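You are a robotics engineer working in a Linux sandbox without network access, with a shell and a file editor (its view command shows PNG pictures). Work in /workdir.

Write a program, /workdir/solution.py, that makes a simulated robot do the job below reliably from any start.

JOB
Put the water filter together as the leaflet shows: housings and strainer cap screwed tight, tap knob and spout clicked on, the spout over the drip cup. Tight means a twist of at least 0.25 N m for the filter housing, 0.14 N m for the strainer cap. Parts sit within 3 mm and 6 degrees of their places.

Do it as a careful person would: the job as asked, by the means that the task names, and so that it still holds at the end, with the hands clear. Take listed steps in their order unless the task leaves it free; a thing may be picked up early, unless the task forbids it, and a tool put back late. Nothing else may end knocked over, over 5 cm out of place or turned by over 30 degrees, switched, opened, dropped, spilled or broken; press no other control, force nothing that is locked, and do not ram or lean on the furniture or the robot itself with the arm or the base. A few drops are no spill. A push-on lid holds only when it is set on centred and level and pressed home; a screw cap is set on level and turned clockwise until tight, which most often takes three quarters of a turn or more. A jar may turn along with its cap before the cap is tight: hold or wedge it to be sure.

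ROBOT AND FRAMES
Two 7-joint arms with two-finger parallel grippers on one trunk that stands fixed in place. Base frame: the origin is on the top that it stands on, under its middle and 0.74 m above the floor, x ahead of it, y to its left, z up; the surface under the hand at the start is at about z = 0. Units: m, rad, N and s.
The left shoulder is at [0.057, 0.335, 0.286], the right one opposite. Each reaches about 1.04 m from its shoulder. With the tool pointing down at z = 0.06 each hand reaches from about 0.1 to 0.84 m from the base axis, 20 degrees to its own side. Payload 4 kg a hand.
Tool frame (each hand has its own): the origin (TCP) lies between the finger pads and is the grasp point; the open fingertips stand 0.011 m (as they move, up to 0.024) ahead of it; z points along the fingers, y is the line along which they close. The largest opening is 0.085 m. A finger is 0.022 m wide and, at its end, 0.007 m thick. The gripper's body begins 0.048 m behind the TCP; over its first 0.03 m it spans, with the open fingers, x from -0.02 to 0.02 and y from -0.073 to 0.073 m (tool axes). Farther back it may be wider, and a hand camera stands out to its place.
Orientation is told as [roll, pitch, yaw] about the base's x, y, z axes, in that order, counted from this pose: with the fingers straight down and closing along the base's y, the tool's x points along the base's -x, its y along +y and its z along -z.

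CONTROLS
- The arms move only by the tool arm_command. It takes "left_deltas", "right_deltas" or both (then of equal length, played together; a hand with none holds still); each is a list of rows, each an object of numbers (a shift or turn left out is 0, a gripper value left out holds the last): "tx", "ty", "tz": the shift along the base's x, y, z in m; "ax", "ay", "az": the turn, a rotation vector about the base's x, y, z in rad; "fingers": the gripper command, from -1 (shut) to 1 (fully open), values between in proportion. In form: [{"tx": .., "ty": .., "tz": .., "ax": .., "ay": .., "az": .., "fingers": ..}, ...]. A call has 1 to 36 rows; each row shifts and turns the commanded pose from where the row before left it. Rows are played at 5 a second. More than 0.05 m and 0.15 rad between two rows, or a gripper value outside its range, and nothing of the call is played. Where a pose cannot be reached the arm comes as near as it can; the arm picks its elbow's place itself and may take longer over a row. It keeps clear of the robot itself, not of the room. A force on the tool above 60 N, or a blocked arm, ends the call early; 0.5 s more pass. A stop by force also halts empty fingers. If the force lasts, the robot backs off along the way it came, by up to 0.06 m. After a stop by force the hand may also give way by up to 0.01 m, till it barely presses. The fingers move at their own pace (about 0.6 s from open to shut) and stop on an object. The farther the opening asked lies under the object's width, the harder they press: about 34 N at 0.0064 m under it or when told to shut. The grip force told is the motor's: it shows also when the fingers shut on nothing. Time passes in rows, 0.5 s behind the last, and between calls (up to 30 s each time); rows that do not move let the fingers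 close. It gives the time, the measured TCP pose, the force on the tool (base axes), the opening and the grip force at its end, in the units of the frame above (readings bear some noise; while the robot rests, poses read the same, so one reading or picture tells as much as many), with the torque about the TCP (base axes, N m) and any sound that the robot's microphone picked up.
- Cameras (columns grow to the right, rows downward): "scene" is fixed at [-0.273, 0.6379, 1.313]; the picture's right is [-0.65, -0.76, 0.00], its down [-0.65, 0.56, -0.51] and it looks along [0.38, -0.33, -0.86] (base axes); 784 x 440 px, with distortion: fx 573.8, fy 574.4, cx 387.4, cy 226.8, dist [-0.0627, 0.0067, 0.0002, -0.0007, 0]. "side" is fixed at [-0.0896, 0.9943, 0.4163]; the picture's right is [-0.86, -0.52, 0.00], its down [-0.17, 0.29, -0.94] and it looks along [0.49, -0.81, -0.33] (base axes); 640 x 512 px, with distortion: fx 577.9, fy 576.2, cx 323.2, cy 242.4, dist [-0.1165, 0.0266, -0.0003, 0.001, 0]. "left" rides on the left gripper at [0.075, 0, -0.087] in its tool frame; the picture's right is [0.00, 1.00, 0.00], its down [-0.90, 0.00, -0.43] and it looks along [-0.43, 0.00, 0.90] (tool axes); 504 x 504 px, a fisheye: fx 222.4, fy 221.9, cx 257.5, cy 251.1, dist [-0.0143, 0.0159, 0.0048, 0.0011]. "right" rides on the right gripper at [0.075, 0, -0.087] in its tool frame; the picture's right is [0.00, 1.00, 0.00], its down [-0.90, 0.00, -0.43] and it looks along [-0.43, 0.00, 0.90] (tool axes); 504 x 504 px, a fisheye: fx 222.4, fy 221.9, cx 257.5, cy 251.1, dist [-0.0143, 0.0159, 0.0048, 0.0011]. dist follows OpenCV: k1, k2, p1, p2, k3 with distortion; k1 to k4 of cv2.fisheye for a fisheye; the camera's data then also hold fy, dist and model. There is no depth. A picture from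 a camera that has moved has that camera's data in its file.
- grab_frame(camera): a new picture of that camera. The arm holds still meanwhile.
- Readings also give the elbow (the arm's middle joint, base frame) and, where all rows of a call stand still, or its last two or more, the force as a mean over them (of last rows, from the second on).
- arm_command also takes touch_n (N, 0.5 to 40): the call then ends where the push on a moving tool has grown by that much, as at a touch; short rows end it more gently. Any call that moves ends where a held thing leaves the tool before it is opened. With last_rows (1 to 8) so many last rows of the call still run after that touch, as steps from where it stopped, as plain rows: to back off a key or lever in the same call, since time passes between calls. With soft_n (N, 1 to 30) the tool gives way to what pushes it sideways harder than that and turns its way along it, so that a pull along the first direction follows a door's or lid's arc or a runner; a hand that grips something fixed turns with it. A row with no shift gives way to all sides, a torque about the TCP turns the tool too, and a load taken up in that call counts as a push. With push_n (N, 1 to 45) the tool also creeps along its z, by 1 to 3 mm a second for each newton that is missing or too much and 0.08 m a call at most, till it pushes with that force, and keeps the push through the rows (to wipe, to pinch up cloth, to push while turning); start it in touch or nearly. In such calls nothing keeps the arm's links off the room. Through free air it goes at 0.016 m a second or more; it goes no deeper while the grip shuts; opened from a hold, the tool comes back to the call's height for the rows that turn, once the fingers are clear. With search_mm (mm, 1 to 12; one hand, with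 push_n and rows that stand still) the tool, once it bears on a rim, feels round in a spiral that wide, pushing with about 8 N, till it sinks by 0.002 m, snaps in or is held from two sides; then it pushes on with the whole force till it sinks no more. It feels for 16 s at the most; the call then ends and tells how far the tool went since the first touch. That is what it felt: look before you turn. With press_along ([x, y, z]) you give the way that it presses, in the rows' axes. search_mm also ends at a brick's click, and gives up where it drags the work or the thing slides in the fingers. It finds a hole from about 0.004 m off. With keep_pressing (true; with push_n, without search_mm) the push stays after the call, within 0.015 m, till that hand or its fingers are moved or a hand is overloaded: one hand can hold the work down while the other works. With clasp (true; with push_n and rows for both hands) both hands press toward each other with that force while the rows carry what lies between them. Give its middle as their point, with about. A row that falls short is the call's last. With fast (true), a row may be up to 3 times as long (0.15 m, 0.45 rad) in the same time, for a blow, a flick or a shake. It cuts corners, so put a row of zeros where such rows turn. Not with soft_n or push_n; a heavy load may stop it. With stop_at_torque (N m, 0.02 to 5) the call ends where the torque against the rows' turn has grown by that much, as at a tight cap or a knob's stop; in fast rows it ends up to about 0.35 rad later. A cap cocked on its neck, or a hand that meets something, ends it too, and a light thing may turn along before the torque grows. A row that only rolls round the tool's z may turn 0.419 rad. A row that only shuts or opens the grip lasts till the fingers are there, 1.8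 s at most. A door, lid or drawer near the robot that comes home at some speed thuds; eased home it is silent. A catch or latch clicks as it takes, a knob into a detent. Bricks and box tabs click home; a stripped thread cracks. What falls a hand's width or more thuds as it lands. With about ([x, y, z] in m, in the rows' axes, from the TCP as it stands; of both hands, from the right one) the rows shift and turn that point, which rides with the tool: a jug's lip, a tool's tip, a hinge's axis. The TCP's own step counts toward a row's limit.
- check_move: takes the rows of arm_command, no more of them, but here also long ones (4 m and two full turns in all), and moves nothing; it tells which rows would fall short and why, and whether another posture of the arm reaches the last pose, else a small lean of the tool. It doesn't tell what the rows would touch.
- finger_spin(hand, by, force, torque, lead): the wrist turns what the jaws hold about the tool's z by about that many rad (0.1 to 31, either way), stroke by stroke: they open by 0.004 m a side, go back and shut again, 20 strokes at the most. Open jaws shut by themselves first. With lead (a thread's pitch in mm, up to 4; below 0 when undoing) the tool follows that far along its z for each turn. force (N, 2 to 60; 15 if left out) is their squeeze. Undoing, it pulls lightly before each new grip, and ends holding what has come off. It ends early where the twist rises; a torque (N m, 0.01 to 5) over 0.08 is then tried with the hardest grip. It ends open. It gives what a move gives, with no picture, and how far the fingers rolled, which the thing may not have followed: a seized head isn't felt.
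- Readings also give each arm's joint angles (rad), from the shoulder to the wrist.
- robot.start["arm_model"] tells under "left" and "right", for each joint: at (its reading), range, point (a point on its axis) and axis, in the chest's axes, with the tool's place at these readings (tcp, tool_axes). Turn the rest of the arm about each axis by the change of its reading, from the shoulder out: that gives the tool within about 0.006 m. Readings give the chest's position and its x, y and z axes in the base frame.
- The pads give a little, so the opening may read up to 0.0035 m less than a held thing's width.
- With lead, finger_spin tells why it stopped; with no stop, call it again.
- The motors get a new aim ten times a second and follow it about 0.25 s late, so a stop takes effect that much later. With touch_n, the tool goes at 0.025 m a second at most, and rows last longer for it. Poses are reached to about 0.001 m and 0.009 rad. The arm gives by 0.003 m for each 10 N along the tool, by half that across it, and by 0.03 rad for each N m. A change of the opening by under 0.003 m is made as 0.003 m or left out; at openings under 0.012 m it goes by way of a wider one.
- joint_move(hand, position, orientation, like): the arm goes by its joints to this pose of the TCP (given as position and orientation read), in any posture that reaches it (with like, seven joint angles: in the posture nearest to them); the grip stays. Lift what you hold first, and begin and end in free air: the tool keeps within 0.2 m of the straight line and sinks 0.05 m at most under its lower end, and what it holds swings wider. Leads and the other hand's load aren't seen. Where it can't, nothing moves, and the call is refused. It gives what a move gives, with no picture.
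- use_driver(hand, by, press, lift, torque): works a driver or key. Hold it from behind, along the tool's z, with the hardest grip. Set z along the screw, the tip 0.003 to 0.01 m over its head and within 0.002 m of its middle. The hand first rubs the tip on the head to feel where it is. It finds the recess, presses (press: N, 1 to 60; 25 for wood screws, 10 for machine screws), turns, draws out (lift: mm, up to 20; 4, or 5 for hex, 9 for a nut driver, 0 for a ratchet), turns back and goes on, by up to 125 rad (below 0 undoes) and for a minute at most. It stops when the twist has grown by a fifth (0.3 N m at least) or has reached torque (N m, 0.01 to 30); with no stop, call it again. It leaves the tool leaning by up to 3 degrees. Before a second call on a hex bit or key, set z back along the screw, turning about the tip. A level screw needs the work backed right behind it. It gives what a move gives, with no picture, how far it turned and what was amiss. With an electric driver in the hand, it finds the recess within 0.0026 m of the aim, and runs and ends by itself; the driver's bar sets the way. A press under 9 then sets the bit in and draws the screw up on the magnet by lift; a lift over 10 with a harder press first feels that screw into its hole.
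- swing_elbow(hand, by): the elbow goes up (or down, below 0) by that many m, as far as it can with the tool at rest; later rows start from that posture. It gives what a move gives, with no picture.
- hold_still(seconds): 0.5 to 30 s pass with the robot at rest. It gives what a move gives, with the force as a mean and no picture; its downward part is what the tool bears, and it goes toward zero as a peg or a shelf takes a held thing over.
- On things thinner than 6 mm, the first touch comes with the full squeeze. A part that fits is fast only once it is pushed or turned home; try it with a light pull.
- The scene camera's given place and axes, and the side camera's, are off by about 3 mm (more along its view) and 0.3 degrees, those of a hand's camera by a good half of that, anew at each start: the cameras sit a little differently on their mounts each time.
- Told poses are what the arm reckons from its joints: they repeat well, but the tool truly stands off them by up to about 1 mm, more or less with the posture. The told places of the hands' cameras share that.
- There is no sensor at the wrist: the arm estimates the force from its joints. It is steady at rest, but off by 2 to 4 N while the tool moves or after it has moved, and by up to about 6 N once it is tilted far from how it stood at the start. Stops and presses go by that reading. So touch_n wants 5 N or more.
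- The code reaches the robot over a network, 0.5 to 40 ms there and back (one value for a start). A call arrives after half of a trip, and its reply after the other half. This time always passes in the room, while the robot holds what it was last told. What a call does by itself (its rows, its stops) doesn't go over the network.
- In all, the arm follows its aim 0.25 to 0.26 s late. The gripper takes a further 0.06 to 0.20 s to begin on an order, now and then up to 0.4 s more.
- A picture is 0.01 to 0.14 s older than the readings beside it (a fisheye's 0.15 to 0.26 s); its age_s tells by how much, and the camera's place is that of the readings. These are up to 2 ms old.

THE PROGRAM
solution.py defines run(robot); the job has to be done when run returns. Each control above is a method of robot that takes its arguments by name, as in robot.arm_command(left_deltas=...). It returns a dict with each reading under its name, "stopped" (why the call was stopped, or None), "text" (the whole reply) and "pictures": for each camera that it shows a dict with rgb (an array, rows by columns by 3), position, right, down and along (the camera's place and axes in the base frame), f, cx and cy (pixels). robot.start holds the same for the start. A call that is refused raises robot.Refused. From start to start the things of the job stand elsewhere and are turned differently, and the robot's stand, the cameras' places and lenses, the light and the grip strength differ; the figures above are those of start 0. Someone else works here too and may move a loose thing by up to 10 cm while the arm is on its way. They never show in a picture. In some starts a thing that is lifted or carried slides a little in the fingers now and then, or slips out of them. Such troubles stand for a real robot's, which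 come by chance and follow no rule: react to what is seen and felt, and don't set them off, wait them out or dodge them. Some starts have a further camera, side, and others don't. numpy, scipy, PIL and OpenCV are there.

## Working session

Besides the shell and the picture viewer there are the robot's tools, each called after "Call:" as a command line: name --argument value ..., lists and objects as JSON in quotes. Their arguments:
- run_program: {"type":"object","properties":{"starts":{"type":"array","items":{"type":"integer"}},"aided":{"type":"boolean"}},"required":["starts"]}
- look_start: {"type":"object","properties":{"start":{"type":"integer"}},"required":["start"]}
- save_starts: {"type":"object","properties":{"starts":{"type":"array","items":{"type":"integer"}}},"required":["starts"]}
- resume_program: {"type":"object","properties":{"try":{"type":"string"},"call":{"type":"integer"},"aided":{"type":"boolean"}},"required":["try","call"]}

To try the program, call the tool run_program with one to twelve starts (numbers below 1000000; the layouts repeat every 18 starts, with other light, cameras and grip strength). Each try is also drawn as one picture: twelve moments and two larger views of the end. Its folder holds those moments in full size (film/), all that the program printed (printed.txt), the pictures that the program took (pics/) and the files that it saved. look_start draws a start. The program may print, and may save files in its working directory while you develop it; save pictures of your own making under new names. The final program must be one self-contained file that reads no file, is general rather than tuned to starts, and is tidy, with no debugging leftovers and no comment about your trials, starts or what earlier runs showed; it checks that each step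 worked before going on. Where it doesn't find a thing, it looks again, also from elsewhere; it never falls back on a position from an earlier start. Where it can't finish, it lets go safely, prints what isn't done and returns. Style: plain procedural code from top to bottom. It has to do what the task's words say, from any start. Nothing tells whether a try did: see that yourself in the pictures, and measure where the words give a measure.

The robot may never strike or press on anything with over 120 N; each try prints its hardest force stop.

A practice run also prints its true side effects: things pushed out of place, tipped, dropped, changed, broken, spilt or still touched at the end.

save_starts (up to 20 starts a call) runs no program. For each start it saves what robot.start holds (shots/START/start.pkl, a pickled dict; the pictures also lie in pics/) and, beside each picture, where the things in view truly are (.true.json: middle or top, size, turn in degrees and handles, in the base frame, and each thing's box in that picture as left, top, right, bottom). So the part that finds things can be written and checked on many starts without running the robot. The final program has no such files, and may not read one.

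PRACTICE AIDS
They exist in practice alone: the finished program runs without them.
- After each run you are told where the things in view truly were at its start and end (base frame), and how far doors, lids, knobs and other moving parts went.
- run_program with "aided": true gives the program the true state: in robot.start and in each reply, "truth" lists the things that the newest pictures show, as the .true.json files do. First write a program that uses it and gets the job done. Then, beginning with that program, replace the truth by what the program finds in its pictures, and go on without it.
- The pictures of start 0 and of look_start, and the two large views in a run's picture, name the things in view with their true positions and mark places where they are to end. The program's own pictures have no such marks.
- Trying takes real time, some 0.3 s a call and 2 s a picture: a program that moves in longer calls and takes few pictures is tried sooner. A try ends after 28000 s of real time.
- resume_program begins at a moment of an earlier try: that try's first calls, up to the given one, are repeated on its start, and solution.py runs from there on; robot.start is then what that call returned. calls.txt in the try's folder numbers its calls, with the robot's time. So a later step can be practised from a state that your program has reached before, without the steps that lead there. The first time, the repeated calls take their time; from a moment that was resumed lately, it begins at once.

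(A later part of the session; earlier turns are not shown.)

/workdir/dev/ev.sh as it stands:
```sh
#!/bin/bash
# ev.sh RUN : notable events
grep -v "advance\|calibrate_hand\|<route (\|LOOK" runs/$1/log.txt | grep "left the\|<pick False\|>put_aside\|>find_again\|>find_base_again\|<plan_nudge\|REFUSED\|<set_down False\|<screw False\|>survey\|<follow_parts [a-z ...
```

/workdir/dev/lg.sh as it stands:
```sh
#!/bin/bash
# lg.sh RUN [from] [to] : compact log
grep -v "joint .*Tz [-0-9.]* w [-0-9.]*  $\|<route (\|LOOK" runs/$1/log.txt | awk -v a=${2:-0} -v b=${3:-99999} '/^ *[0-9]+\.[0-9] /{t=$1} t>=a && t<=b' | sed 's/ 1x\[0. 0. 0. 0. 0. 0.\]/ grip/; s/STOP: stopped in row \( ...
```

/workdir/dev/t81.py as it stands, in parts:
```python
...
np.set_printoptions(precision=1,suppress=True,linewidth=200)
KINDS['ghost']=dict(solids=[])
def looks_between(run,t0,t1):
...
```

Call:
run_program --starts '[89,90,91,92,93,94,95,96,97,98,99,100]' --aided true

```text
start 89: the program ran to its end; ended at 1654 s after 882 calls; force stops 0; side effects: none; picture: runs/036_start89/film.png
truly, at the start (base frame, m): water filter base middle [0.254, -0.192, 0.029], turned 100.0 degrees; sealing ring middle [0.2, 0.21, 0.015], turned -90.0 degrees; sediment cartridge middle [0.305, 0.105, 0.052], turned 75.0 degrees; sealing ring middle [0.2, 0.122, 0.015], turned -90.0 degrees; carbon cartridge middle [0.05, -0.603, 0.048], turned -119.0 degrees; sealing ring middle [0.2, -0.465, 0.015], turned -90.0 degrees; mineral cartridge middle [0.068, 0.048, 0.048], turned -93.0 degrees; mesh strainer middle [0.058, -0.129, 0.016], turned 74.0 degrees; drip cup middle [0.1, -0.431, 0.012], turned -22.0 degrees; filter housing middle [0.49, 0.16, 0.027], turned -125.0 degrees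; filter housing middle [0.374, 0.064, 0.031], turned 179.0 degrees; filter housing middle [0.547, -0.534, 0.027], turned 95.0 degrees; strainer cap middle [0.307, 0.331, 0.015], turned -50.0 degrees; spout middle [0.353, -0.58, 0.071], turned -90.0 degrees; tap knob middle [0.261, -0.551, 0.015], turned -4.0 degrees; water filter leaflet middle [0.542, -0.19, 0.133], turned -90.0 degrees
truly, at the end (base frame, m): water filter base middle [0.253, -0.192, 0.029], turned 100.0 degrees; sealing ring middle [0.226, -0.237, 0.039], turned 118.0 degrees; sediment cartridge middle [0.241, -0.317, 0.084], turned 155.0 degrees; sealing ring middle [0.241, -0.315, 0.039], turned 32.0 degrees; carbon cartridge middle [0.227, -0.238, 0.084], turned 1.0 degrees; sealing ring middle [0.214, -0.158, 0.038], turned -132.0 degrees; mineral cartridge middle [0.212, -0.158, 0.084], turned -114.0 degrees; mesh strainer middle [0.323, -0.302, 0.052], turned 93.0 degrees; drip cup middle [0.268, -0.057, 0.048], turned 97.0 degrees; filter housing middle [0.226, -0.237, 0.094], turned 27.0 degrees; filter housing middle [0.24, -0.316, 0.094], turned -25.0 degrees; filter housing middle [0.213, -0.158, 0.094], turned 140.0 degrees; strainer cap middle [0.323, -0.302, 0.058], turned 35.0 degrees; spout middle [0.226, -0.064, 0.104], turned 100.0 degrees; tap knob middle [0.295, -0.144, 0.05], turned -174.0 degrees
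The water filter is put together.
sim 1654 s, cpu 91 s, 174 MB, 882 calls

start 90: the program ran to its end; ended at 1798 s after 935 calls; force stops 0; side effects: none; picture: runs/036_start90/film.png
truly, at the start (base frame, m): water filter base middle [0.334, 0.061, 0.029], turned -79.0 degrees; sealing ring middle [0.25, 0.46, 0.015], turned -90.0 degrees; sediment cartridge middle [0.382, 0.346, 0.052], turned -55.0 degrees; sealing ring middle [0.25, 0.372, 0.015], turned -90.0 degrees; carbon cartridge middle [0.413, -0.25, 0.052], turned 2.0 degrees; sealing ring middle [0.228, -0.208, 0.015], turned -85.0 degrees; mineral cartridge middle [0.4, 0.455, 0.052], turned -56.0 degrees; mesh strainer middle [0.392, 0.525, 0.016], turned -93.0 degrees; drip cup middle [0.55, -0.222, 0.012], turned 90.0 degrees; filter housing middle [0.586, 0.382, 0.027], turned -34.0 degrees; filter housing middle [0.138, 0.477, 0.027], turned -111.0 degrees; filter housing middle [0.383, -0.453, 0.027], turned -33.0 degrees; strainer cap middle [0.179, 0.16, 0.015], turned 72.0 degrees; spout middle [0.389, -0.31, 0.071], turned -85.0 degrees; tap knob middle [0.366, -0.262, 0.015], turned 9.0 degrees; cartridge tray middle [0.342, 0.39, 0.006], turned -90.0 degrees
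truly, at the end (base frame, m): water filter base middle [0.334, 0.061, 0.029], turned -79.0 degrees; sealing ring middle [0.375, 0.027, 0.038], turned -78.0 degrees; sediment cartridge middle [0.345, 0.186, 0.084], turned -84.0 degrees; sealing ring middle [0.346, 0.185, 0.038], turned -18.0 degrees; carbon cartridge middle [0.359, 0.107, 0.084], turned -22.0 degrees; sealing ring middle [0.359, 0.107, 0.038], turned -84.0 degrees; mineral cartridge middle [0.376, 0.029, 0.084], turned -115.0 degrees; mesh strainer middle [0.262, 0.169, 0.052], turned -73.0 degrees; drip cup middle [0.321, -0.075, 0.048], turned 160.0 degrees; filter housing middle [0.36, 0.107, 0.094], turned -52.0 degrees; filter housing middle [0.375, 0.028, 0.094], turned -67.0 degrees; filter housing middle [0.345, 0.185, 0.094], turned -29.0 degrees; strainer cap middle [0.262, 0.169, 0.058], turned 66.0 degrees; spout middle [0.362, -0.066, 0.104], turned -79.0 degrees; tap knob middle [0.292, 0.012, 0.05], turned 60.0 degrees
The water filter is put together.
sim 1798 s, cpu 121 s, 176 MB, 935 calls

start 91: the program ran to its end; ended at 2141 s after 1101 calls; force stops 0; side effects: none; picture: runs/036_start91/film.png
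truly, at the start (base frame, m): water filter base middle [0.35, 0.067, 0.029], turned -92.0 degrees; sealing ring middle [0.248, 0.452, 0.015], turned -93.0 degrees; sediment cartridge middle [0.312, 0.388, 0.052], turned 48.0 degrees; sealing ring middle [0.243, 0.364, 0.015], turned -93.0 degrees; carbon cartridge middle [0.285, -0.382, 0.052], turned 104.0 degrees; sealing ring middle [0.256, -0.239, 0.015], turned -89.0 degrees; mineral cartridge middle [0.19, 0.547, 0.048], turned 38.0 degrees; mesh strainer middle [0.173, 0.455, 0.008], turned -114.0 degrees; drip cup middle [0.176, -0.005, 0.012], turned -17.0 degrees; filter housing middle [0.295, 0.579, 0.027], turned 141.0 degrees; filter housing middle [0.58, 0.353, 0.027], turned 75.0 degrees; filter housing middle [0.153, -0.177, 0.027], turned -89.0 degrees; strainer cap middle [0.176, 0.138, 0.015], turned -67.0 degrees; spout middle [0.411, -0.351, 0.071], turned -89.0 degrees; tap knob middle [0.328, -0.282, 0.015], turned 17.0 degrees; water filter leaflet middle [0.592, 0.06, 0.133], turned -90.0 degrees
truly, at the end (base frame, m): water filter base middle [0.35, 0.067, 0.029], turned -92.0 degrees; sediment cartridge middle [0.388, 0.186, 0.084], turned 24.0 degrees; sealing ring middle [0.389, 0.185, 0.038], turned -40.0 degrees; carbon cartridge middle [0.386, 0.106, 0.084], turned 156.0 degrees; sealing ring middle [0.386, 0.106, 0.038], turned -109.0 degrees; mineral cartridge middle [0.383, 0.026, 0.084], turned 75.0 degrees; drip cup middle [0.308, -0.063, 0.048], turned 1.0 degrees; filter housing middle [0.383, 0.026, 0.094], turned -177.0 degrees; filter housing middle [0.388, 0.186, 0.094], turned 78.0 degrees; filter housing middle [0.385, 0.106, 0.094], turned -155.0 degrees; strainer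 cap middle [0.304, 0.188, 0.058], turned -105.0 degrees; spout middle [0.35, -0.063, 0.104], turned -92.0 degrees; tap knob middle [0.299, 0.029, 0.05], turned 106.0 degrees
The water filter is put together.
sim 2141 s, cpu 172 s, 175 MB, 1101 calls

start 92: the program ran to its end; ended at 1916 s after 956 calls; force stops 0; side effects: none; picture: runs/036_start92/film.png
truly, at the start (base frame, m): water filter base middle [0.342, -0.14, 0.029], turned -90.0 degrees; sealing ring middle [0.25, 0.26, 0.015], turned -90.0 degrees; sediment cartridge middle [0.359, 0.172, 0.052], turned 175.0 degrees; sealing ring middle [0.25, 0.172, 0.015], turned -90.0 degrees; carbon cartridge middle [0.261, -0.502, 0.052], turned 32.0 degrees; sealing ring middle [0.25, -0.415, 0.015], turned -90.0 degrees; mineral cartridge middle [0.314, 0.349, 0.048], turned 74.0 degrees; mesh strainer middle [0.326, 0.118, 0.02], turned 24.0 degrees; drip cup middle [0.159, -0.601, 0.012], turned -8.0 degrees; filter housing middle [0.533, 0.216, 0.027], turned -101.0 degrees; filter housing middle [0.199, -0.027, 0.027], turned -103.0 degrees; filter housing middle [0.174, -0.223, 0.027], turned 111.0 degrees; strainer cap middle [0.581, 0.334, 0.015], turned 52.0 degrees; spout middle [0.403, -0.53, 0.071], turned -90.0 degrees; tap knob middle [0.333, -0.411, 0.015], turned -100.0 degrees; cartridge tray middle [0.342, 0.19, 0.006], turned -90.0 degrees
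truly, at the end (base frame, m): water filter base middle [0.342, -0.141, 0.029], turned -90.0 degrees; sealing ring middle [0.376, -0.102, 0.038], turned -78.0 degrees; sediment cartridge middle [0.377, -0.021, 0.084], turned 154.0 degrees; sealing ring middle [0.378, -0.022, 0.039], turned -68.0 degrees; carbon cartridge middle [0.377, -0.1, 0.084], turned 112.0 degrees; sealing ring middle [0.377, -0.181, 0.038], turned -151.0 degrees; mineral cartridge middle [0.377, -0.181, 0.084], turned -27.0 degrees; mesh strainer middle [0.293, -0.021, 0.052], turned -99.0 degrees; drip cup middle [0.304, -0.27, 0.048], turned 55.0 degrees; filter housing middle [0.376, -0.181, 0.094], turned -127.0 degrees; filter housing middle [0.377, -0.101, 0.094], turned -159.0 degrees; filter housing middle [0.377, -0.021, 0.094], turned 155.0 degrees; strainer cap middle [0.293, -0.02, 0.058], turned -103.0 degrees; spout middle [0.307, -0.3, 0.026], turned 91.0 degrees; tap knob middle [0.292, -0.18, 0.05], turned 49.0 degrees
Not fitted: spout
sim 1916 s, cpu 183 s, 217 MB, 956 calls

start 93: the program ran to its end; ended at 2090 s after 999 calls; force stops 0; side effects: none; picture: runs/036_start93/film.png
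truly, at the start (base frame, m): water filter base middle [0.343, -0.148, 0.029], turned -87.0 degrees; sealing ring middle [0.242, 0.25, 0.015], turned -88.0 degrees; sediment cartridge middle [0.343, 0.197, 0.052], turned -175.0 degrees; sealing ring middle [0.245, 0.162, 0.015], turned -88.0 degrees; carbon cartridge middle [0.202, -0.227, 0.048], turned -155.0 degrees; sealing ring middle [0.25, -0.415, 0.015], turned -90.0 degrees; mineral cartridge middle [0.174, -0.12, 0.048], turned -4.0 degrees; mesh strainer middle [0.454, 0.096, 0.02], turned -42.0 degrees; drip cup middle [0.299, -0.541, 0.016], turned -115.0 degrees; filter housing middle [0.211, 0.367, 0.027], turned -34.0 degrees; filter housing middle [0.384, 0.37, 0.027], turned -1.0 degrees; filter housing middle [0.31, -0.665, 0.027], turned -14.0 degrees; strainer cap middle [0.406, 0.257, 0.019], turned -25.0 degrees; spout middle [0.403, -0.53, 0.071], turned -90.0 degrees; tap knob middle [0.371, -0.467, 0.015], turned 4.0 degrees; water filter leaflet middle [0.603, -0.087, 0.133], turned -89.0 degrees
truly, at the end (base frame, m): water filter base middle [0.344, -0.149, 0.029], turned -87.0 degrees; sealing ring middle [0.372, -0.028, 0.039], turned 155.0 degrees; sediment cartridge middle [0.371, -0.028, 0.084], turned 157.0 degrees; sealing ring middle [0.376, -0.108, 0.038], turned -75.0 degrees; carbon cartridge middle [0.377, -0.108, 0.084], turned -132.0 degrees; sealing ring middle [0.38, -0.187, 0.038], turned -142.0 degrees; mineral cartridge middle [0.378, -0.187, 0.084], turned 19.0 degrees; mesh strainer middle [0.289, -0.031, 0.052], turned -50.0 degrees; drip cup middle [0.311, -0.279, 0.048], turned -37.0 degrees; filter housing middle [0.376, -0.107, 0.094], turned -156.0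 degrees; filter housing middle [0.372, -0.027, 0.094], turned 99.0 degrees; filter housing middle [0.38, -0.187, 0.094], turned -95.0 degrees; strainer cap middle [0.288, -0.031, 0.058], turned -81.0 degrees; spout middle [0.325, -0.337, 0.018], turned -87.0 degrees; tap knob middle [0.296, -0.191, 0.05], turned 87.0 degrees
Not fitted: spout
sim 2090 s, cpu 327 s, 238 MB, 999 calls

start 94: the program ran to its end; ended at 1660 s after 869 calls; force stops 0; side effects: none; picture: runs/036_start94/film.png
truly, at the start (base frame, m): water filter base middle [0.287, -0.172, 0.029], turned -88.0 degrees; sealing ring middle [0.193, 0.248, 0.015], turned -91.0 degrees; sediment cartridge middle [0.284, 0.172, 0.052], turned -91.0 degrees; sealing ring middle [0.191, 0.16, 0.015], turned -91.0 degrees; carbon cartridge middle [0.213, -0.635, 0.052], turned 150.0 degrees; sealing ring middle [0.175, -0.502, 0.015], turned -87.0 degrees; mineral cartridge middle [0.108, -0.032, 0.048], turned 41.0 degrees; mesh strainer middle [0.521, 0.227, 0.016], turned 33.0 degrees; drip cup middle [0.557, -0.558, 0.012], turned 136.0 degrees; filter housing middle [0.282, 0.347, 0.027], turned 170.0 degrees; filter housing middle [0.323, 0.256, 0.031], turned 152.0 degrees; filter housing middle [0.357, -0.541, 0.031], turned -171.0 degrees; strainer cap middle [0.162, -0.123, 0.015], turned 49.0 degrees; spout middle [0.334, -0.608, 0.071], turned -87.0 degrees; tap knob middle [0.263, -0.508, 0.015], turned -161.0 degrees; water filter leaflet middle [0.516, -0.204, 0.133], turned -89.0 degrees
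truly, at the end (base frame, m): water filter base middle [0.288, -0.172, 0.029], turned -89.0 degrees; sealing ring middle [0.32, -0.132, 0.038], turned 134.0 degrees; sediment cartridge middle [0.318, -0.051, 0.084], turned -110.0 degrees; sealing ring middle [0.319, -0.052, 0.038], turned -67.0 degrees; carbon cartridge middle [0.321, -0.131, 0.084], turned -128.0 degrees; sealing ring middle [0.322, -0.211, 0.039], turned -41.0 degrees; mineral cartridge middle [0.323, -0.211, 0.084], turned 14.0 degrees; drip cup middle [0.252, -0.302, 0.048], turned -162.0 degrees; filter housing middle [0.321, -0.131, 0.094], turned 75.0 degrees; filter housing middle [0.319, -0.051, 0.094], turned 136.0 degrees; filter housing middle [0.322, -0.211, 0.094], turned 2.0 degrees; strainer cap middle [0.235, -0.053, 0.058], turned -56.0 degrees; spout middle [0.295, -0.301, 0.104], turned -90.0 degrees; tap knob middle [0.239, -0.213, 0.05], turned -40.0 degrees
The water filter is put together.
sim 1660 s, cpu 106 s, 176 MB, 869 calls

start 95: the program ran to its end; ended at 1714 s after 884 calls; force stops 0; side effects: none; picture: runs/036_start95/film.png
truly, at the start (base frame, m): water filter base middle [0.342, -0.14, 0.029], turned -90.0 degrees; sealing ring middle [0.25, 0.26, 0.015], turned -90.0 degrees; sediment cartridge middle [0.354, 0.216, 0.052], turned 34.0 degrees; sealing ring middle [0.25, 0.172, 0.015], turned -90.0 degrees; carbon cartridge middle [0.187, -0.337, 0.048], turned -14.0 degrees; sealing ring middle [0.258, -0.449, 0.015], turned -91.0 degrees; mineral cartridge middle [0.087, 0.029, 0.048], turned 20.0 degrees; mesh strainer middle [0.552, 0.222, 0.016], turned 22.0 degrees; drip cup middle [0.166, -0.228, 0.012], turned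 -89.0 degrees; filter housing middle [0.156, -0.06, 0.027], turned 177.0 degrees; filter housing middle [0.406, 0.225, 0.031], turned -143.0 degrees; filter housing middle [0.438, -0.48, 0.031], turned -177.0 degrees; strainer cap middle [0.451, 0.131, 0.019], turned 32.0 degrees; spout middle [0.409, -0.567, 0.071], turned -91.0 degrees; tap knob middle [0.361, -0.505, 0.015], turned -114.0 degrees; water filter leaflet middle [0.595, -0.13, 0.133], turned -91.0 degrees
truly, at the end (base frame, m): water filter base middle [0.342, -0.139, 0.029], turned -90.0 degrees; sealing ring middle [0.377, -0.1, 0.039], turned 154.0 degrees; sediment cartridge middle [0.376, -0.018, 0.084], turned 14.0 degrees; sealing ring middle [0.377, -0.02, 0.039], turned -64.0 degrees; carbon cartridge middle [0.377, -0.099, 0.084], turned -94.0 degrees; sealing ring middle [0.377, -0.18, 0.038], turned -109.0 degrees; mineral cartridge middle [0.377, -0.18, 0.084], turned -70.0 degrees; mesh strainer middle [0.291, -0.019, 0.052], turned -116.0 degrees; drip cup middle [0.305, -0.269, 0.048], turned -85.0 degrees; filter housing middle [0.376, -0.179, 0.094], turned 172.0 degrees; filter housing middle [0.376, -0.099, 0.094], turned 95.0 degrees; filter housing middle [0.376, -0.019, 0.094], turned 149.0 degrees; strainer cap middle [0.292, -0.019, 0.058], turned -82.0 degrees; spout middle [0.315, -0.301, 0.028], turned 95.0 degrees; tap knob middle [0.292, -0.179, 0.05], turned -55.0 degrees
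Not fitted: spout
sim 1714 s, cpu 137 s, 217 MB, 884 calls

start 96: the program ran to its end; ended at 1630 s after 857 calls; force stops 0; side effects: none; picture: runs/036_start96/film.png
truly, at the start (base frame, m): water filter base middle [0.294, -0.163, 0.029], turned 178.0 degrees; sealing ring middle [0.25, 0.26, 0.015], turned -90.0 degrees; sediment cartridge middle [0.319, 0.213, 0.052], turned 40.0 degrees; sealing ring middle [0.25, 0.172, 0.015], turned -90.0 degrees; carbon cartridge middle [0.267, -0.495, 0.052], turned 45.0 degrees; sealing ring middle [0.25, -0.415, 0.015], turned -90.0 degrees; mineral cartridge middle [0.43, 0.12, 0.052], turned 162.0 degrees; mesh strainer middle [0.392, -0.021, 0.016], turned -121.0 degrees; drip cup middle [0.555, -0.521, 0.012], turned 163.0 degrees; filter housing middle [0.408, 0.373, 0.027], turned 172.0 degrees; filter housing middle [0.302, 0.0, 0.027], turned 125.0 degrees; filter housing middle [0.383, -0.671, 0.027], turned 39.0 degrees; strainer cap middle [0.3, 0.375, 0.015], turned 3.0 degrees; spout middle [0.403, -0.53, 0.071], turned -90.0 degrees; tap knob middle [0.336, -0.418, 0.015], turned 12.0 degrees; water filter leaflet middle [0.592, -0.14, 0.133], turned -90.0 degrees
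truly, at the end (base frame, m): water filter base middle [0.295, -0.164, 0.029], turned 178.0 degrees; sealing ring middle [0.254, -0.195, 0.038], turned 109.0 degrees; sediment cartridge middle [0.413, -0.203, 0.084], turned -2.0 degrees; sealing ring middle [0.413, -0.204, 0.039], turned -95.0 degrees; carbon cartridge middle [0.335, -0.199, 0.084], turned 112.0 degrees; sealing ring middle [0.334, -0.199, 0.039], turned -154.0 degrees; mineral cartridge middle [0.253, -0.195, 0.084], turned 120.0 degrees; mesh strainer middle [0.417, -0.118, 0.052], turned -115.0 degrees; drip cup middle [0.167, -0.121, 0.048], turned -118.0 degrees; filter housing middle [0.254, -0.196, 0.094], turned 168.0 degrees; filter housing middle [0.414, -0.202, 0.094], turned 130.0 degrees; filter housing middle [0.334, -0.199, 0.094], turned 114.0 degrees; strainer cap middle [0.417, -0.119, 0.058], turned -104.0 degrees; spout middle [0.165, -0.163, 0.104], turned 178.0 degrees; tap knob middle [0.257, -0.112, 0.05], turned 79.0 degrees
The water filter is put together.
sim 1630 s, cpu 122 s, 221 MB, 857 calls

start 97: the program ran to its end; ended at 1546 s after 811 calls; force stops 0; side effects: none; picture: runs/036_start97/film.png
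truly, at the start (base frame, m): water filter base middle [0.289, -0.021, 0.029], turned 90.0 degrees; sealing ring middle [0.25, 0.36, 0.015], turned -90.0 degrees; sediment cartridge middle [0.331, 0.316, 0.052], turned -77.0 degrees; sealing ring middle [0.25, 0.272, 0.015], turned -90.0 degrees; carbon cartridge middle [0.222, -0.431, 0.052], turned 64.0 degrees; sealing ring middle [0.246, -0.308, 0.015], turned -89.0 degrees; mineral cartridge middle [0.443, 0.084, 0.048], turned 3.0 degrees; mesh strainer middle [0.472, 0.455, 0.016], turned -25.0 degrees; drip cup middle [0.319, -0.502, 0.012], turned 93.0 degrees; filter housing middle [0.076, 0.152, 0.027], turned 64.0 degrees; filter housing middle [0.405, 0.264, 0.031], turned 2.0 degrees; filter housing middle [0.333, -0.303, 0.031], turned -102.0 degrees; strainer cap middle [0.376, 0.479, 0.015], turned 58.0 degrees; spout middle [0.401, -0.419, 0.071], turned -89.0 degrees; tap knob middle [0.289, -0.422, 0.015], turned 147.0 degrees; water filter leaflet middle [0.604, -0.071, 0.133], turned -89.0 degrees
truly, at the end (base frame, m): water filter base middle [0.288, -0.021, 0.029], turned 90.0 degrees; sealing ring middle [0.254, -0.061, 0.038], turned 159.0 degrees; sediment cartridge middle [0.254, -0.14, 0.084], turned -147.0 degrees; sealing ring middle [0.256, -0.141, 0.039], turned -3.0 degrees; carbon cartridge middle [0.254, -0.06, 0.084], turned -107.0 degrees; sealing ring middle [0.255, 0.021, 0.038], turned -120.0 degrees; mineral cartridge middle [0.254, 0.02, 0.084], turned -27.0 degrees; mesh strainer middle [0.339, -0.141, 0.052], turned -75.0 degrees; drip cup middle [0.326, 0.11, 0.048], turned -135.0 degrees; filter housing middle [0.254, 0.019, 0.094], turned 140.0 degrees;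 filter housing middle [0.255, -0.141, 0.094], turned -74.0 degrees; filter housing middle [0.254, -0.061, 0.094], turned 151.0 degrees; strainer cap middle [0.339, -0.141, 0.058], turned -109.0 degrees; spout middle [0.283, 0.11, 0.104], turned 91.0 degrees; tap knob middle [0.338, 0.019, 0.05], turned 97.0 degrees
The water filter is put together.
sim 1546 s, cpu 93 s, 179 MB, 811 calls

start 98: the program ran to its end; ended at 1858 s after 988 calls; force stops 0; side effects: none; picture: runs/036_start98/film.png
truly, at the start (base frame, m): water filter base middle [0.352, -0.013, 0.029], turned -91.0 degrees; sealing ring middle [0.25, 0.36, 0.015], turned -90.0 degrees; sediment cartridge middle [0.348, 0.297, 0.052], turned -104.0 degrees; sealing ring middle [0.25, 0.272, 0.015], turned -90.0 degrees; carbon cartridge middle [0.548, -0.328, 0.048], turned -166.0 degrees; sealing ring middle [0.25, -0.315, 0.015], turned -90.0 degrees; mineral cartridge middle [0.602, 0.31, 0.048], turned 40.0 degrees; mesh strainer middle [0.297, 0.201, 0.02], turned 171.0 degrees; drip cup middle [0.149, -0.263, 0.012], turned 48.0 degrees; filter housing middle [0.424, 0.292, 0.031], turned -178.0 degrees; filter housing middle [0.397, 0.433, 0.027], turned 0.0 degrees; filter housing middle [0.409, -0.394, 0.031], turned -88.0 degrees; strainer cap middle [0.2, -0.11, 0.015], turned 86.0 degrees; spout middle [0.403, -0.43, 0.071], turned -90.0 degrees; tap knob middle [0.342, -0.332, 0.015], turned -74.0 degrees; water filter leaflet middle [0.6, -0.04, 0.133], turned -89.0 degrees
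truly, at the end (base frame, m): water filter base middle [0.353, -0.013, 0.029], turned -91.0 degrees; sealing ring middle [0.386, 0.026, 0.038], turned 157.0 degrees; sediment cartridge middle [0.39, 0.106, 0.084], turned 25.0 degrees; sealing ring middle [0.385, -0.054, 0.038], turned 56.0 degrees; carbon cartridge middle [0.388, 0.026, 0.084], turned -117.0 degrees; sealing ring middle [0.39, 0.106, 0.039], turned -107.0 degrees; mineral cartridge middle [0.386, -0.054, 0.084], turned -11.0 degrees; mesh strainer middle [0.306, 0.108, 0.052], turned 140.0 degrees; drip cup middle [0.313, -0.142, 0.048], turned -13.0 degrees; filter housing middle [0.389, 0.106, 0.094], turned 93.0 degrees; filter housing middle [0.387, 0.026, 0.094], turned -166.0 degrees; filter housing middle [0.386, -0.054, 0.094], turned -174.0 degrees; strainer cap middle [0.305, 0.108, 0.058], turned -160.0 degrees; spout middle [0.355, -0.144, 0.104], turned -90.0 degrees; tap knob middle [0.302, -0.052, 0.05], turned 24.0 degrees
The water filter is put together.
sim 1858 s, cpu 108 s, 176 MB, 988 calls

start 99: the program ran to its end; ended at 1702 s after 915 calls; force stops 0; side effects: none; picture: runs/036_start99/film.png
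truly, at the start (base frame, m): water filter base middle [0.337, -0.167, 0.029], turned 91.0 degrees; sealing ring middle [0.25, 0.26, 0.015], turned -90.0 degrees; sediment cartridge middle [0.327, 0.168, 0.052], turned 170.0 degrees; sealing ring middle [0.25, 0.172, 0.015], turned -90.0 degrees; carbon cartridge middle [0.176, -0.253, 0.048], turned -171.0 degrees; sealing ring middle [0.25, -0.415, 0.015], turned -90.0 degrees; mineral cartridge middle [0.502, 0.229, 0.048], turned 78.0 degrees; mesh strainer middle [0.342, 0.039, 0.016], turned 174.0 degrees; drip cup middle [0.236, -0.495, 0.016], turned 31.0 degrees; filter housing middle [0.373, 0.372, 0.027], turned -167.0 degrees; filter housing middle [0.146, 0.026, 0.027], turned 112.0 degrees; filter housing middle [0.52, -0.643, 0.027], turned -56.0 degrees; strainer cap middle [0.173, -0.159, 0.015], turned -117.0 degrees; spout middle [0.403, -0.53, 0.071], turned -90.0 degrees; tap knob middle [0.342, -0.47, 0.015], turned -90.0 degrees; water filter leaflet middle [0.605, -0.148, 0.133], turned -91.0 degrees
truly, at the end (base frame, m): water filter base middle [0.337, -0.168, 0.029], turned 91.0 degrees; sealing ring middle [0.304, -0.209, 0.038], turned -53.0 degrees; sediment cartridge middle [0.304, -0.288, 0.084], turned 120.0 degrees; sealing ring middle [0.305, -0.288, 0.038], turned 178.0 degrees; carbon cartridge middle [0.304, -0.209, 0.084], turned 140.0 degrees; sealing ring middle [0.302, -0.127, 0.038], turned -130.0 degrees; mineral cartridge middle [0.303, -0.128, 0.084], turned 28.0 degrees; mesh strainer middle [0.389, -0.287, 0.052], turned 134.0 degrees; drip cup middle [0.372, -0.037, 0.048], turned 122.0 degrees; filter housing middle [0.304, -0.288, 0.094], turned -79.0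 degrees; filter housing middle [0.302, -0.128, 0.094], turned 122.0 degrees; filter housing middle [0.303, -0.208, 0.094], turned -4.0 degrees; strainer cap middle [0.388, -0.287, 0.058], turned 179.0 degrees; spout middle [0.331, -0.037, 0.104], turned 91.0 degrees; tap knob middle [0.386, -0.127, 0.05], turned -118.0 degrees
The water filter is put together.
sim 1702 s, cpu 118 s, 176 MB, 915 calls

start 100: the program ran to its end; ended at 2084 s after 986 calls; force stops 0; side effects: none; picture: runs/036_start100/film.png
truly, at the start (base frame, m): water filter base middle [0.29, -0.172, 0.029], turned 174.0 degrees; sealing ring middle [0.25, 0.26, 0.015], turned -90.0 degrees; sediment cartridge middle [0.342, 0.185, 0.052], turned -90.0 degrees; sealing ring middle [0.25, 0.172, 0.015], turned -90.0 degrees; carbon cartridge middle [0.276, -0.371, 0.048], turned 97.0 degrees; sealing ring middle [0.199, -0.46, 0.015], turned -80.0 degrees; mineral cartridge middle [0.256, -0.002, 0.048], turned 8.0 degrees; mesh strainer middle [0.29, 0.339, 0.016], turned 178.0 degrees; drip cup middle [0.348, -0.323, 0.012], turned 170.0 degrees; filter housing middle [0.452, 0.157, 0.031], turned -87.0 degrees; filter housing middle [0.356, 0.001, 0.027], turned 61.0 degrees; filter housing middle [0.406, -0.465, 0.031], turned 16.0 degrees; strainer cap middle [0.56, 0.302, 0.015], turned 148.0 degrees; spout middle [0.368, -0.548, 0.071], turned -80.0 degrees; tap knob middle [0.321, -0.47, 0.015], turned -123.0 degrees; water filter leaflet middle [0.589, -0.156, 0.133], turned -87.0 degrees
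truly, at the end (base frame, m): water filter base middle [0.29, -0.172, 0.029], turned 174.0 degrees; sealing ring middle [0.325, -0.209, 0.039], turned 112.0 degrees; sediment cartridge middle [0.407, -0.219, 0.084], turned -136.0 degrees; sealing ring middle [0.405, -0.22, 0.039], turned -92.0 degrees; carbon cartridge middle [0.327, -0.211, 0.084], turned 131.0 degrees; sealing ring middle [0.248, -0.201, 0.039], turned 9.0 degrees; mineral cartridge middle [0.247, -0.201, 0.084], turned 1.0 degrees; mesh strainer middle [0.416, -0.136, 0.052], turned 59.0 degrees; drip cup middle [0.165, -0.12, 0.048], turned -97.0 degrees; filter housing middle [0.247, -0.201, 0.094], turned 119.0 degrees; filter housing middle [0.326, -0.21, 0.094], turned 156.0 degrees; filter housing middle [0.406, -0.219, 0.094], turned 71.0 degrees; strainer cap middle [0.415, -0.136, 0.058], turned 96.0 degrees; spout middle [0.163, -0.124, 0.062], turned 175.0 degrees; tap knob middle [0.256, -0.118, 0.05], turned -48.0 degrees
Not fitted: spout
sim 2084 s, cpu 316 s, 240 MB, 986 calls
```

```bash
cd /workdir; for k in 89 90 91 92 93 94 95 96 97 98 99 100; do echo "== $k"; W=125 dev/ev.sh 036_start$k | grep -v "follow_base False" | head -22; done
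```

```text
== 89
 189.2 >unhook ring [ 0.6 0.8 -0. ]
1325.9 FORCED DROP swing spout
1329.0 <put False 
1329.0 >put_aside spou right
1348.6 >survey (view,view,view)
1418.5 <find_parts (spou) spou@[ 393. -283. 10.] err [-1. 3.6 0.4] tilt 85.9/94 m0.57 [cpu 4.7]
== 90
 850.6 #425 joint l -> [381.3 351.6 229. ] F [ 0.6 -0.3 -0.5] Tz 0.05 w 43.7 STOP: stopped (left hand): the held thing left t
 850.6 <put False 
 850.6 >put_aside hous left
 874.0 >survey (view,view,view)
 939.3 <find_parts (hous) hous@[338. 395. 57.] err [-0. 0.9 0.1] tilt 0.0/180 m0.77 [cpu 3.3]
1488.9 FORCED DROP swing spout
1492.1 <put False 
1492.1 >put_aside spou right
1515.2 >survey (view,view,view)
1579.3 <find_parts (spou) spou@[ 365. -186. 14.] err [ 2.4 -0. -0.1] tilt 85.8/94 m0.48 [cpu 4.3]
== 91
 419.7 #223 joint l -> [420.8 388. 257.4] F [0.7 0.5 0.2] Tz -0.07 w 23.7 STOP: stopped (left hand): the held thing left the 
 419.7 <put False 
 419.7 >put_aside mine left
 443.9 >survey (view,view,view)
 510.4 <find_parts (mine) mine@[493. 335. 24.] err [-0.2 -0.9 0.3] tilt 80.2/99 m0.71 [cpu 1.8]
1099.5 <pick False 
1109.8 <pick False 
1136.1 #575 joint l -> [328.5 407.4 205.3] F [-0.4 -0.6 -0.3] Tz -0.13 w 6.4 STOP: stopped (left hand): the held thing left t
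1136.1 <put False 
1136.1 >put_aside stra left
1160.3 >survey (view,view,view)
1226.1 <find_parts (stra) stra@[452. 389. 13.] err [-0.1 -0.4 -0.4] tilt 90.0/90 m0.68 [cpu 8.7]
1344.7 #672 r 25x[ 0.1 0.2 -122.2 0.1 0.1 0.1] {'touch_n': 7} -> [ 573.6 -262.5 60.3] F [ 0.4 -0.9 0.7] Tz -0.14 w 8.0 STOP: 
1345.7 <put False 
1345.7 >put_aside stra right
1368.9 >survey (view,view,view)
1439.5 <find_parts (stra) stra@[ 584. -214. 8.] err [ 0.1 0.5 -0.9] tilt 90.0/90 m0.76 [cpu 9.8]
1825.8 FORCED DROP lift spout
1828.5 <put False 
1828.5 >put_aside spou right
1852.5 >survey (view,view,view)
1922.4 <find_parts (spou) spou@[ 384. -377. 24.] err [1.4 1.3 0.9] tilt 78.2/101 m0.56 [cpu 3.7]
== 92
 965.5 >find_again stra
 993.4 <find_parts (stra) stra@[396. 111. 20.] err [1.2 0.5 0. ] tilt 0.0/0 m0.64 [cpu 5.9]
 993.4 <pick False [cpu 6.5]
1338.2 FORCED DROP look spout
1341.9 <put False 
1341.9 >put_aside spou right
1365.6 >survey (view,view,view)
1430.8 <find_parts (spou) spou@[ 323. -310. 35.] err [-0. 1.9 6.7] tilt 73.3/97 m0.38 [cpu 10.4]
1493.4 >find_again spou
1515.0 >survey (view,view,view)
1591.1 <find_parts (spou) spou@[ 322. -309. 32.] err [ 2.8 -0.7 4.3] tilt 80.1/97 m0.44 [cpu 12.0]
1591.1 <pick False [cpu 20.1]
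1591.1 <plan_nudge (right,<[ 392.9 -350.5 28.9] 32deg>,[-0. 0. 0.],False) [cpu 7.5]
1649.0 >find_again spou
1670.2 <find_parts (spou) spou@[ 310. -301. 29.] err [ 3.2 -0.8 2.9] tilt 82.2/97 m0.43 [cpu 4.2]
1670.2 <plan_nudge None [cpu 2.7]
1670.2 >survey
1753.8 <plan_nudge None [cpu 4.2]
1753.8 >survey
1835.6 <plan_nudge None [cpu 1.2]
1835.6 >survey
== 93
1189.2 FORCED DROP swing spout
1191.9 <put False 
1191.9 >put_aside spou right
1215.9 >survey (view,view,view)
1371.1 >survey
1548.4 >survey
1722.2 >survey
1894.2 >survey
2064.4 <find_parts (spou) spou@[ 346. -336. 67.] err [20.5 0.6 48.7] tilt 2.0/57 m0.34 [cpu 2.8]
== 94
 446.0 #242 REFUSED it found no way there; nothing moved
1337.6 FORCED DROP look spout
1341.8 <put False 
1341.8 >put_aside spou right
1366.0 >survey (view,view,view)
1431.5 <find_parts (spou) spou@[ 258. -289. 46.] err [ 2.9 -1.5 -1.5] tilt 84.4/97 m0.48 [cpu 9.0]
== 95
 980.6 <follow_parts cap cap@[452. 131. 19.] err [ 44.1 -80.6 -0.1] tilt 0.0/0 m0.76 
 981.8 >find_again cap
1005.0 <find_parts (cap) cap@[409. 212. 19.] err [ 1.5 -0. -0. ] tilt 0.0/0 m0.90 
1005.0 <pick False [cpu 1.2]
1300.2 FORCED DROP look spout
1303.9 <put False 
1303.9 >put_aside spou right
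1327.7 >survey (view,view,view)
1393.0 <find_parts (spou) spou@[ 320. -302. 35.] err [2.3 3.8 6.7] tilt 73.1/97 m0.39 [cpu 10.2]
1449.9 >find_again spou
1471.0 <find_parts (spou) spou@[ 318. -300. 30.] err [3.4 0.8 1.8] tilt 81.3/97 m0.44 [cpu 4.0]
1471.0 <pick False [cpu 4.3]
1471.0 <plan_nudge None [cpu 5.8]
1471.0 >survey
1553.3 <plan_nudge None [cpu 6.6]
1553.3 >survey
1632.6 <plan_nudge None [cpu 1.3]
1632.6 >survey
== 96
1283.6 FORCED DROP look spout
1287.2 <put False 
1287.2 >put_aside spou right
1306.9 >survey (view,view,view)
1371.7 <find_parts (spou) spou@[ 141. -118. 41.] err [0.5 2.3 5.5] tilt 55.3/121 m0.38 [cpu 13.3]
1490.7 #783 REFUSED it found no way there; nothing moved
== 97
 430.7 <follow_parts hous hous@[404. 264. 31.] err [ 0.3 -53.3 0.2] tilt 89.8/90 m0.83 
 431.5 >find_again hous
 451.3 <find_parts (hous) hous@[403. 317. 31.] err [-0.9 -0.3 -0.1] tilt 90.0/90 m0.81 [cpu 1.3]
 451.3 <pick False [cpu 1.8]
1295.1 FORCED DROP swing spout
1298.1 <put False 
1298.1 >put_aside spou right
1319.6 >survey (view,view,view)
1390.5 <find_parts (spou) spou@[ 418. -269. 10.] err [ 3.5 0.9 -0.9] tilt 84.3/86 m0.48 [cpu 4.3]
== 98
 157.6 #65 joint r -> [185.6 37.8 255.2] F [-1.3 -1.1 -0.3] Tz 0.10 w 0.0 STOP: stopped (right hand): the held thing left the
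 157.6 <put False 
 157.6 >put_aside ring right
 179.7 >survey (view,view,view)
 242.8 <find_parts (ring) ring@[109. 149. 3.] err [-0.3 -0.1 -0.4] tilt 0.0/180 m0.91 [cpu 1.2]
 320.2 >unhook ring [-0.8 0.6 -0. ]
 435.2 >unhook ring [-1. 0. -0.]
 597.3 <follow_parts hous hous@[425. 292. 32.] err [-0.5 42.9 0.6] tilt 89.7/90 m0.77 
 598.1 >find_again hous
 629.7 <find_parts (hous) hous@[426. 250. 32.] err [1.4 0.6 1. ] tilt 89.5/90 m0.82 [cpu 1.3]
 629.7 <pick False [cpu 1.9]
 960.0 <plan_nudge (right,<[ 410.3 -385.6 88.8] 17deg>,[-0. 0. -0.],True) [cpu 1.5]
 988.3 >find_again hous
1009.2 <find_parts (hous) hous@[ 409. -370. 31.] err [0.4 0.7 1.5] tilt 90.0/90 m0.73 [cpu 1.6]
1548.6 FORCED DROP swing spout
1551.2 <put False 
1551.2 >put_aside spou right
1574.2 >survey (view,view,view)
1638.6 <find_parts (spou) spou@[ 356. -220. 12.] err [2.6 0.7 3.1] tilt 86.0/85 m0.51 [cpu 4.1]
== 99
1346.9 FORCED DROP lift spout
1349.7 <put False 
1349.7 >put_aside spou right
1372.2 >survey (view,view,view)
1442.1 <find_parts (spou) spou@[ 370. -557. 24.] err [ 4.6 -0.6 0.7] tilt 81.0/99 m0.55 [cpu 4.4]
1473.0 <pick False 
1558.8 <pick False 
== 100
 725.0 <route None 
 725.0 <pick False 
 755.4 #389 REFUSED it found no way there; nothing moved
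1130.6 <pick False 
1253.3 FORCED DROP look spout
1257.0 <put False 
1257.0 >put_aside spou right
1277.2 >survey (view,view,view)
1427.0 >survey
1520.6 <find_parts (spou) spou@[ 384. -213. 45.] err [220.9 -89.5 -16.6] tilt 85.1/55 m0.35 [cpu 6.9]
1520.6 <plan_nudge None [cpu 4.9]
1520.6 >survey
1702.0 >survey
1875.8 >survey
```

```bash
cd /workdir && sed -i "s/KINDS\['ghost'\]=dict(solids=\[\])/KINDS['ghost']=dict(solids=[])/" dev/t81.py && python dev/t81.py 036_start92:1342:1431 036_start93:1192:1290 036_start95:1304:1393 036_start100:1257:1350 | cut -c1-220
```

```text
036_start92:1342:1431 15 {'name': 'spout', 'centre': [0.323, -0.312, 0.028], 'size': [0.022, 0.097, 0.136], 'yaw': 102.0, 'tilt': 97, 'foot_top_z': [-0.015, 0.071]} [ -90. -815.  715.  475.]
 round 0 rank 11 d 19 m 0.36 -> 0.38 err [  1.6   6.2 -15.4] True False
 round 0 rank 13 d 35 m 0.24 -> 0.24 err [ -9.6  28.9 -17.8] True False
 round 2 rank 0 d 6 m 0.38 -> 0.38 err [0.1 1.9 6.7] True True
 round 2 rank 1 d 18 m 0.31 -> 0.31 err [-7.2 11.  11.5] True False
 round 3 rank 4 d 19 m 0.33 -> 0.33 err [-0.9  1.1 19.5] True True
 round 3 rank 6 d 23 m 0.27 -> 0.27 err [-12.3  15.6  14.4] True False
036_start93:1192:1290 15 {'name': 'spout', 'centre': [0.325, -0.337, 0.018], 'size': [0.022, 0.097, 0.136], 'yaw': -87.0, 'tilt': 57, 'foot_top_z': [-0.055, 0.092]} [ -95. -815.  720.  480.]
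036_start95:1304:1393 15 {'name': 'spout', 'centre': [0.318, -0.306, 0.028], 'size': [0.022, 0.097, 0.136], 'yaw': 98.0, 'tilt': 97, 'foot_top_z': [-0.015, 0.071]} [ -90. -810.  720.  480.]
 round 0 rank 11 d 19 m 0.39 -> 0.39 err [  2.4   6.1 -17.2] True False
 round 0 rank 17 d 25 m 0.27 -> 0.30 err [  6.9  17.9 -17.9] True False
 round 2 rank 1 d 7 m 0.41 -> 0.45 err [3.6 0.8 0.7] True False
 round 2 rank 0 d 7 m 0.39 -> 0.39 err [2.3 3.8 6.7] True True
 round 3 rank 1 d 20 m 0.34 -> 0.36 err [ 0.9 -0.6 14.1] True True
 round 3 rank 0 d 30 m 0.34 -> 0.34 err [-10.8  11.1  25. ] True True
036_start100:1257:1350 16 {'name': 'spout', 'centre': [0.163, -0.124, 0.062], 'size': [0.022, 0.097, 0.136], 'yaw': 175.0, 'tilt': 55, 'foot_top_z': [-0.017, 0.141]} [ -90. -815.  715.  475.]
 round 1 rank 1 d 31 m 0.27 -> 0.27 err [  7.  -27.3 -16.4] True True
 round 3 rank 1 d 17 m 0.29 -> 0.29 err [  6.6 -12.3  -9.4] True False
```

View /workdir/dev/a.png

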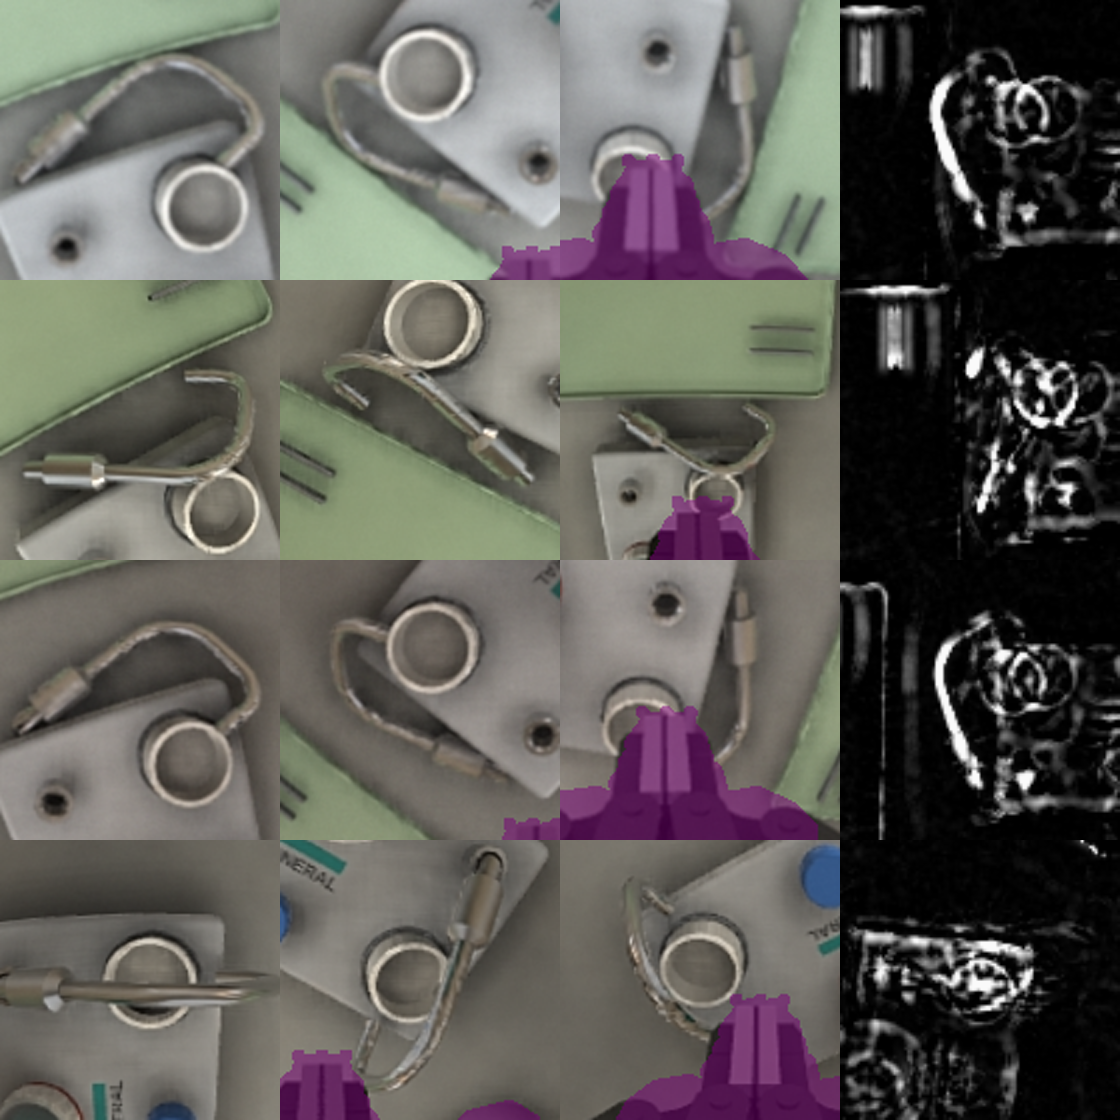

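```bash
cd /workdir && W=170 dev/lg.sh 036_start92 1430.9 1494 | grep -v "^ [a-z]*@\|table"; echo; W=170 dev/lg.sh 036_start95 1393.1 1450 | grep -v "^ [a-z]*@\|table"; grep "plan_move" runs/036_start92/log.txt | tail -5;  grep "plan_move" runs/036_start95/log.txt | tail -4
```

```text
1476.2 #758 r grip -> [ 325.7 -376.4 162.4] F [-0.8 -1.8 -1. ] Tz 0.03 w 34.0 
1477.3 <follow_parts None spou@[ 324. -312. 35.] err [1.1 0.4 6.7] tilt 73.3/97 m0.31 
1481.9 #761 r 20x[ 2.4 -1.3 -96.9 -0.1 0. 1.2] {'touch_n': 7} -> [ 327.7 -378.1 66.6] F [-0.2 -3.6 1.5] Tz 0.26 w 34.0 
1482.9 <follow_parts None spou@[ 324. -313. 35.] err [ 1. -1.1 6.7] tilt 73.3/97 m0.31 
1483.7 #764 r 1x[ 1.6 -1. -1.2 0.2 0.3 1.1] -> [ 328.6 -380. 65.6] F [-0.1 -2. 0.7] Tz 0.15 w 34.0 
1486.5 #765 r 11x[ 24.6 35.5 -27. 0.1 -0.5 0.2] {'touch_n': 7} -> [ 353. -343.6 38.6] F [-1.2 -3.5 0.2] Tz 0.12 w 34.0 
1487.8 #766 r grip -> [ 353.6 -347.5 39.7] F [ 0.6 -7.2 5.5] Tz -0.06 w 10.4 
1489.8 #767 r grip -> [ 353.7 -348.1 40.4] F [-0.4 -1.6 -0.3] Tz -0.02 w 34.0 
1491.1 #768 r 4x[ -9.7 -13.8 10.7 0. 0. 0. ] {'touch_n': 12} -> [ 343.3 -358. 48.9] F [-0.8 -2.2 0.8] Tz -0.10 w 34.0 
1492.0 #769 r 2x[-13.8 -24.7 18.3 -0.4 -0.3 0.1] -> [ 329.3 -383.1 67.7] F [-0.5 -2.1 1. ] Tz 0.01 w 34.0 
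1493.4 #770 r 4x[ 0.2 0.4 95.2 0.1 0. -0.3] -> [ 329.7 -381.8 162.8] F [-1. -1.7 -0.3] Tz -0.08 w 34.0 
1493.4 >find_again spou

1434.0 #750 r grip -> [ 360.9 -349.4 170. ] F [1.8 1.5 2.5] Tz 0.12 w 34.0 
1435.0 <follow_parts None spou@[ 320. -303. 35.] err [2.2 3.2 6.6] tilt 72.8/97 m0.29 
1439.4 #753 r 19x[ 0.2 -0.3 -91.5 0.1 -0.2 0.3] {'touch_n': 7} -> [ 361.5 -349.2 79.6] F [0.1 1.1 2.4] Tz 0.11 w 34.0 
1440.5 <follow_parts None spou@[ 320. -304. 35.] err [2.3 1.9 6.8] tilt 73.2/97 m0.29 
1441.3 #756 r 1x[ 0.5 -1.7 -1.9 0.3 0.3 0.7] -> [ 361.6 -351.2 77.5] F [0.8 0.9 1.8] Tz 0.20 w 34.0 
1443.8 #757 r 10x[-23.6 9.4 -42.5 -0.1 -0. -0.3] {'touch_n': 7} -> [ 338. -342.3 35.5] F [0.7 0.2 1.7] Tz 0.10 w 34.0 
1445.0 #758 r grip -> [ 338.4 -343.5 37.5] F [ 1.1 -1.5 6.4] Tz 0.06 w 0.0 
1446.5 #759 r grip -> [ 338.2 -343.5 37.8] F [0.3 1.2 0.7] Tz 0.12 w 34.0 
1447.8 #760 r 4x[ 9.6 -3.7 17.2 0. 0. 0. ] {'touch_n': 12} -> [ 347.2 -346.1 52.7] F [0.3 1.9 0.7] Tz 0.18 w 34.0 
1448.8 #761 r 2x[14.9 -6.7 28. 0.1 0. 0. ] -> [ 361.9 -352.4 80.9] F [-0.4 -0.3 0.1] Tz -0.08 w 34.0 
1449.9 #762 r 3x[ 0.2 -0.4 89.7 0. 0.1 0. ] -> [ 363.2 -353.2 170.6] F [ 0.2 0.8 -0.6] Tz 0.18 w 34.0 
1449.9 >find_again spou
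1430.8  <plan_move (6.404,right,<[ 350.8 -342.7   38.5] 57deg>,0.022,<[ 383.5 -271.2   37.6] 0deg>)  [cpu 8.1]
1591.1  <plan_move None  [cpu 7.5]
1670.2  <plan_move None  [cpu 7.0]
1753.8  <plan_move None  [cpu 6.8]
1835.6  <plan_move None  [cpu 1.3]
1393.0  <plan_move (8.773,right,<[ 337.7 -340.2   35.2] 30deg>,0.01,<[ 84.8 123.5  15. ] 86deg>)  [cpu 8.0]
1471.0  <plan_move None  [cpu 1.4]
1553.3  <plan_move None  [cpu 1.7]
1632.6  <plan_move None  [cpu 1.4]
```

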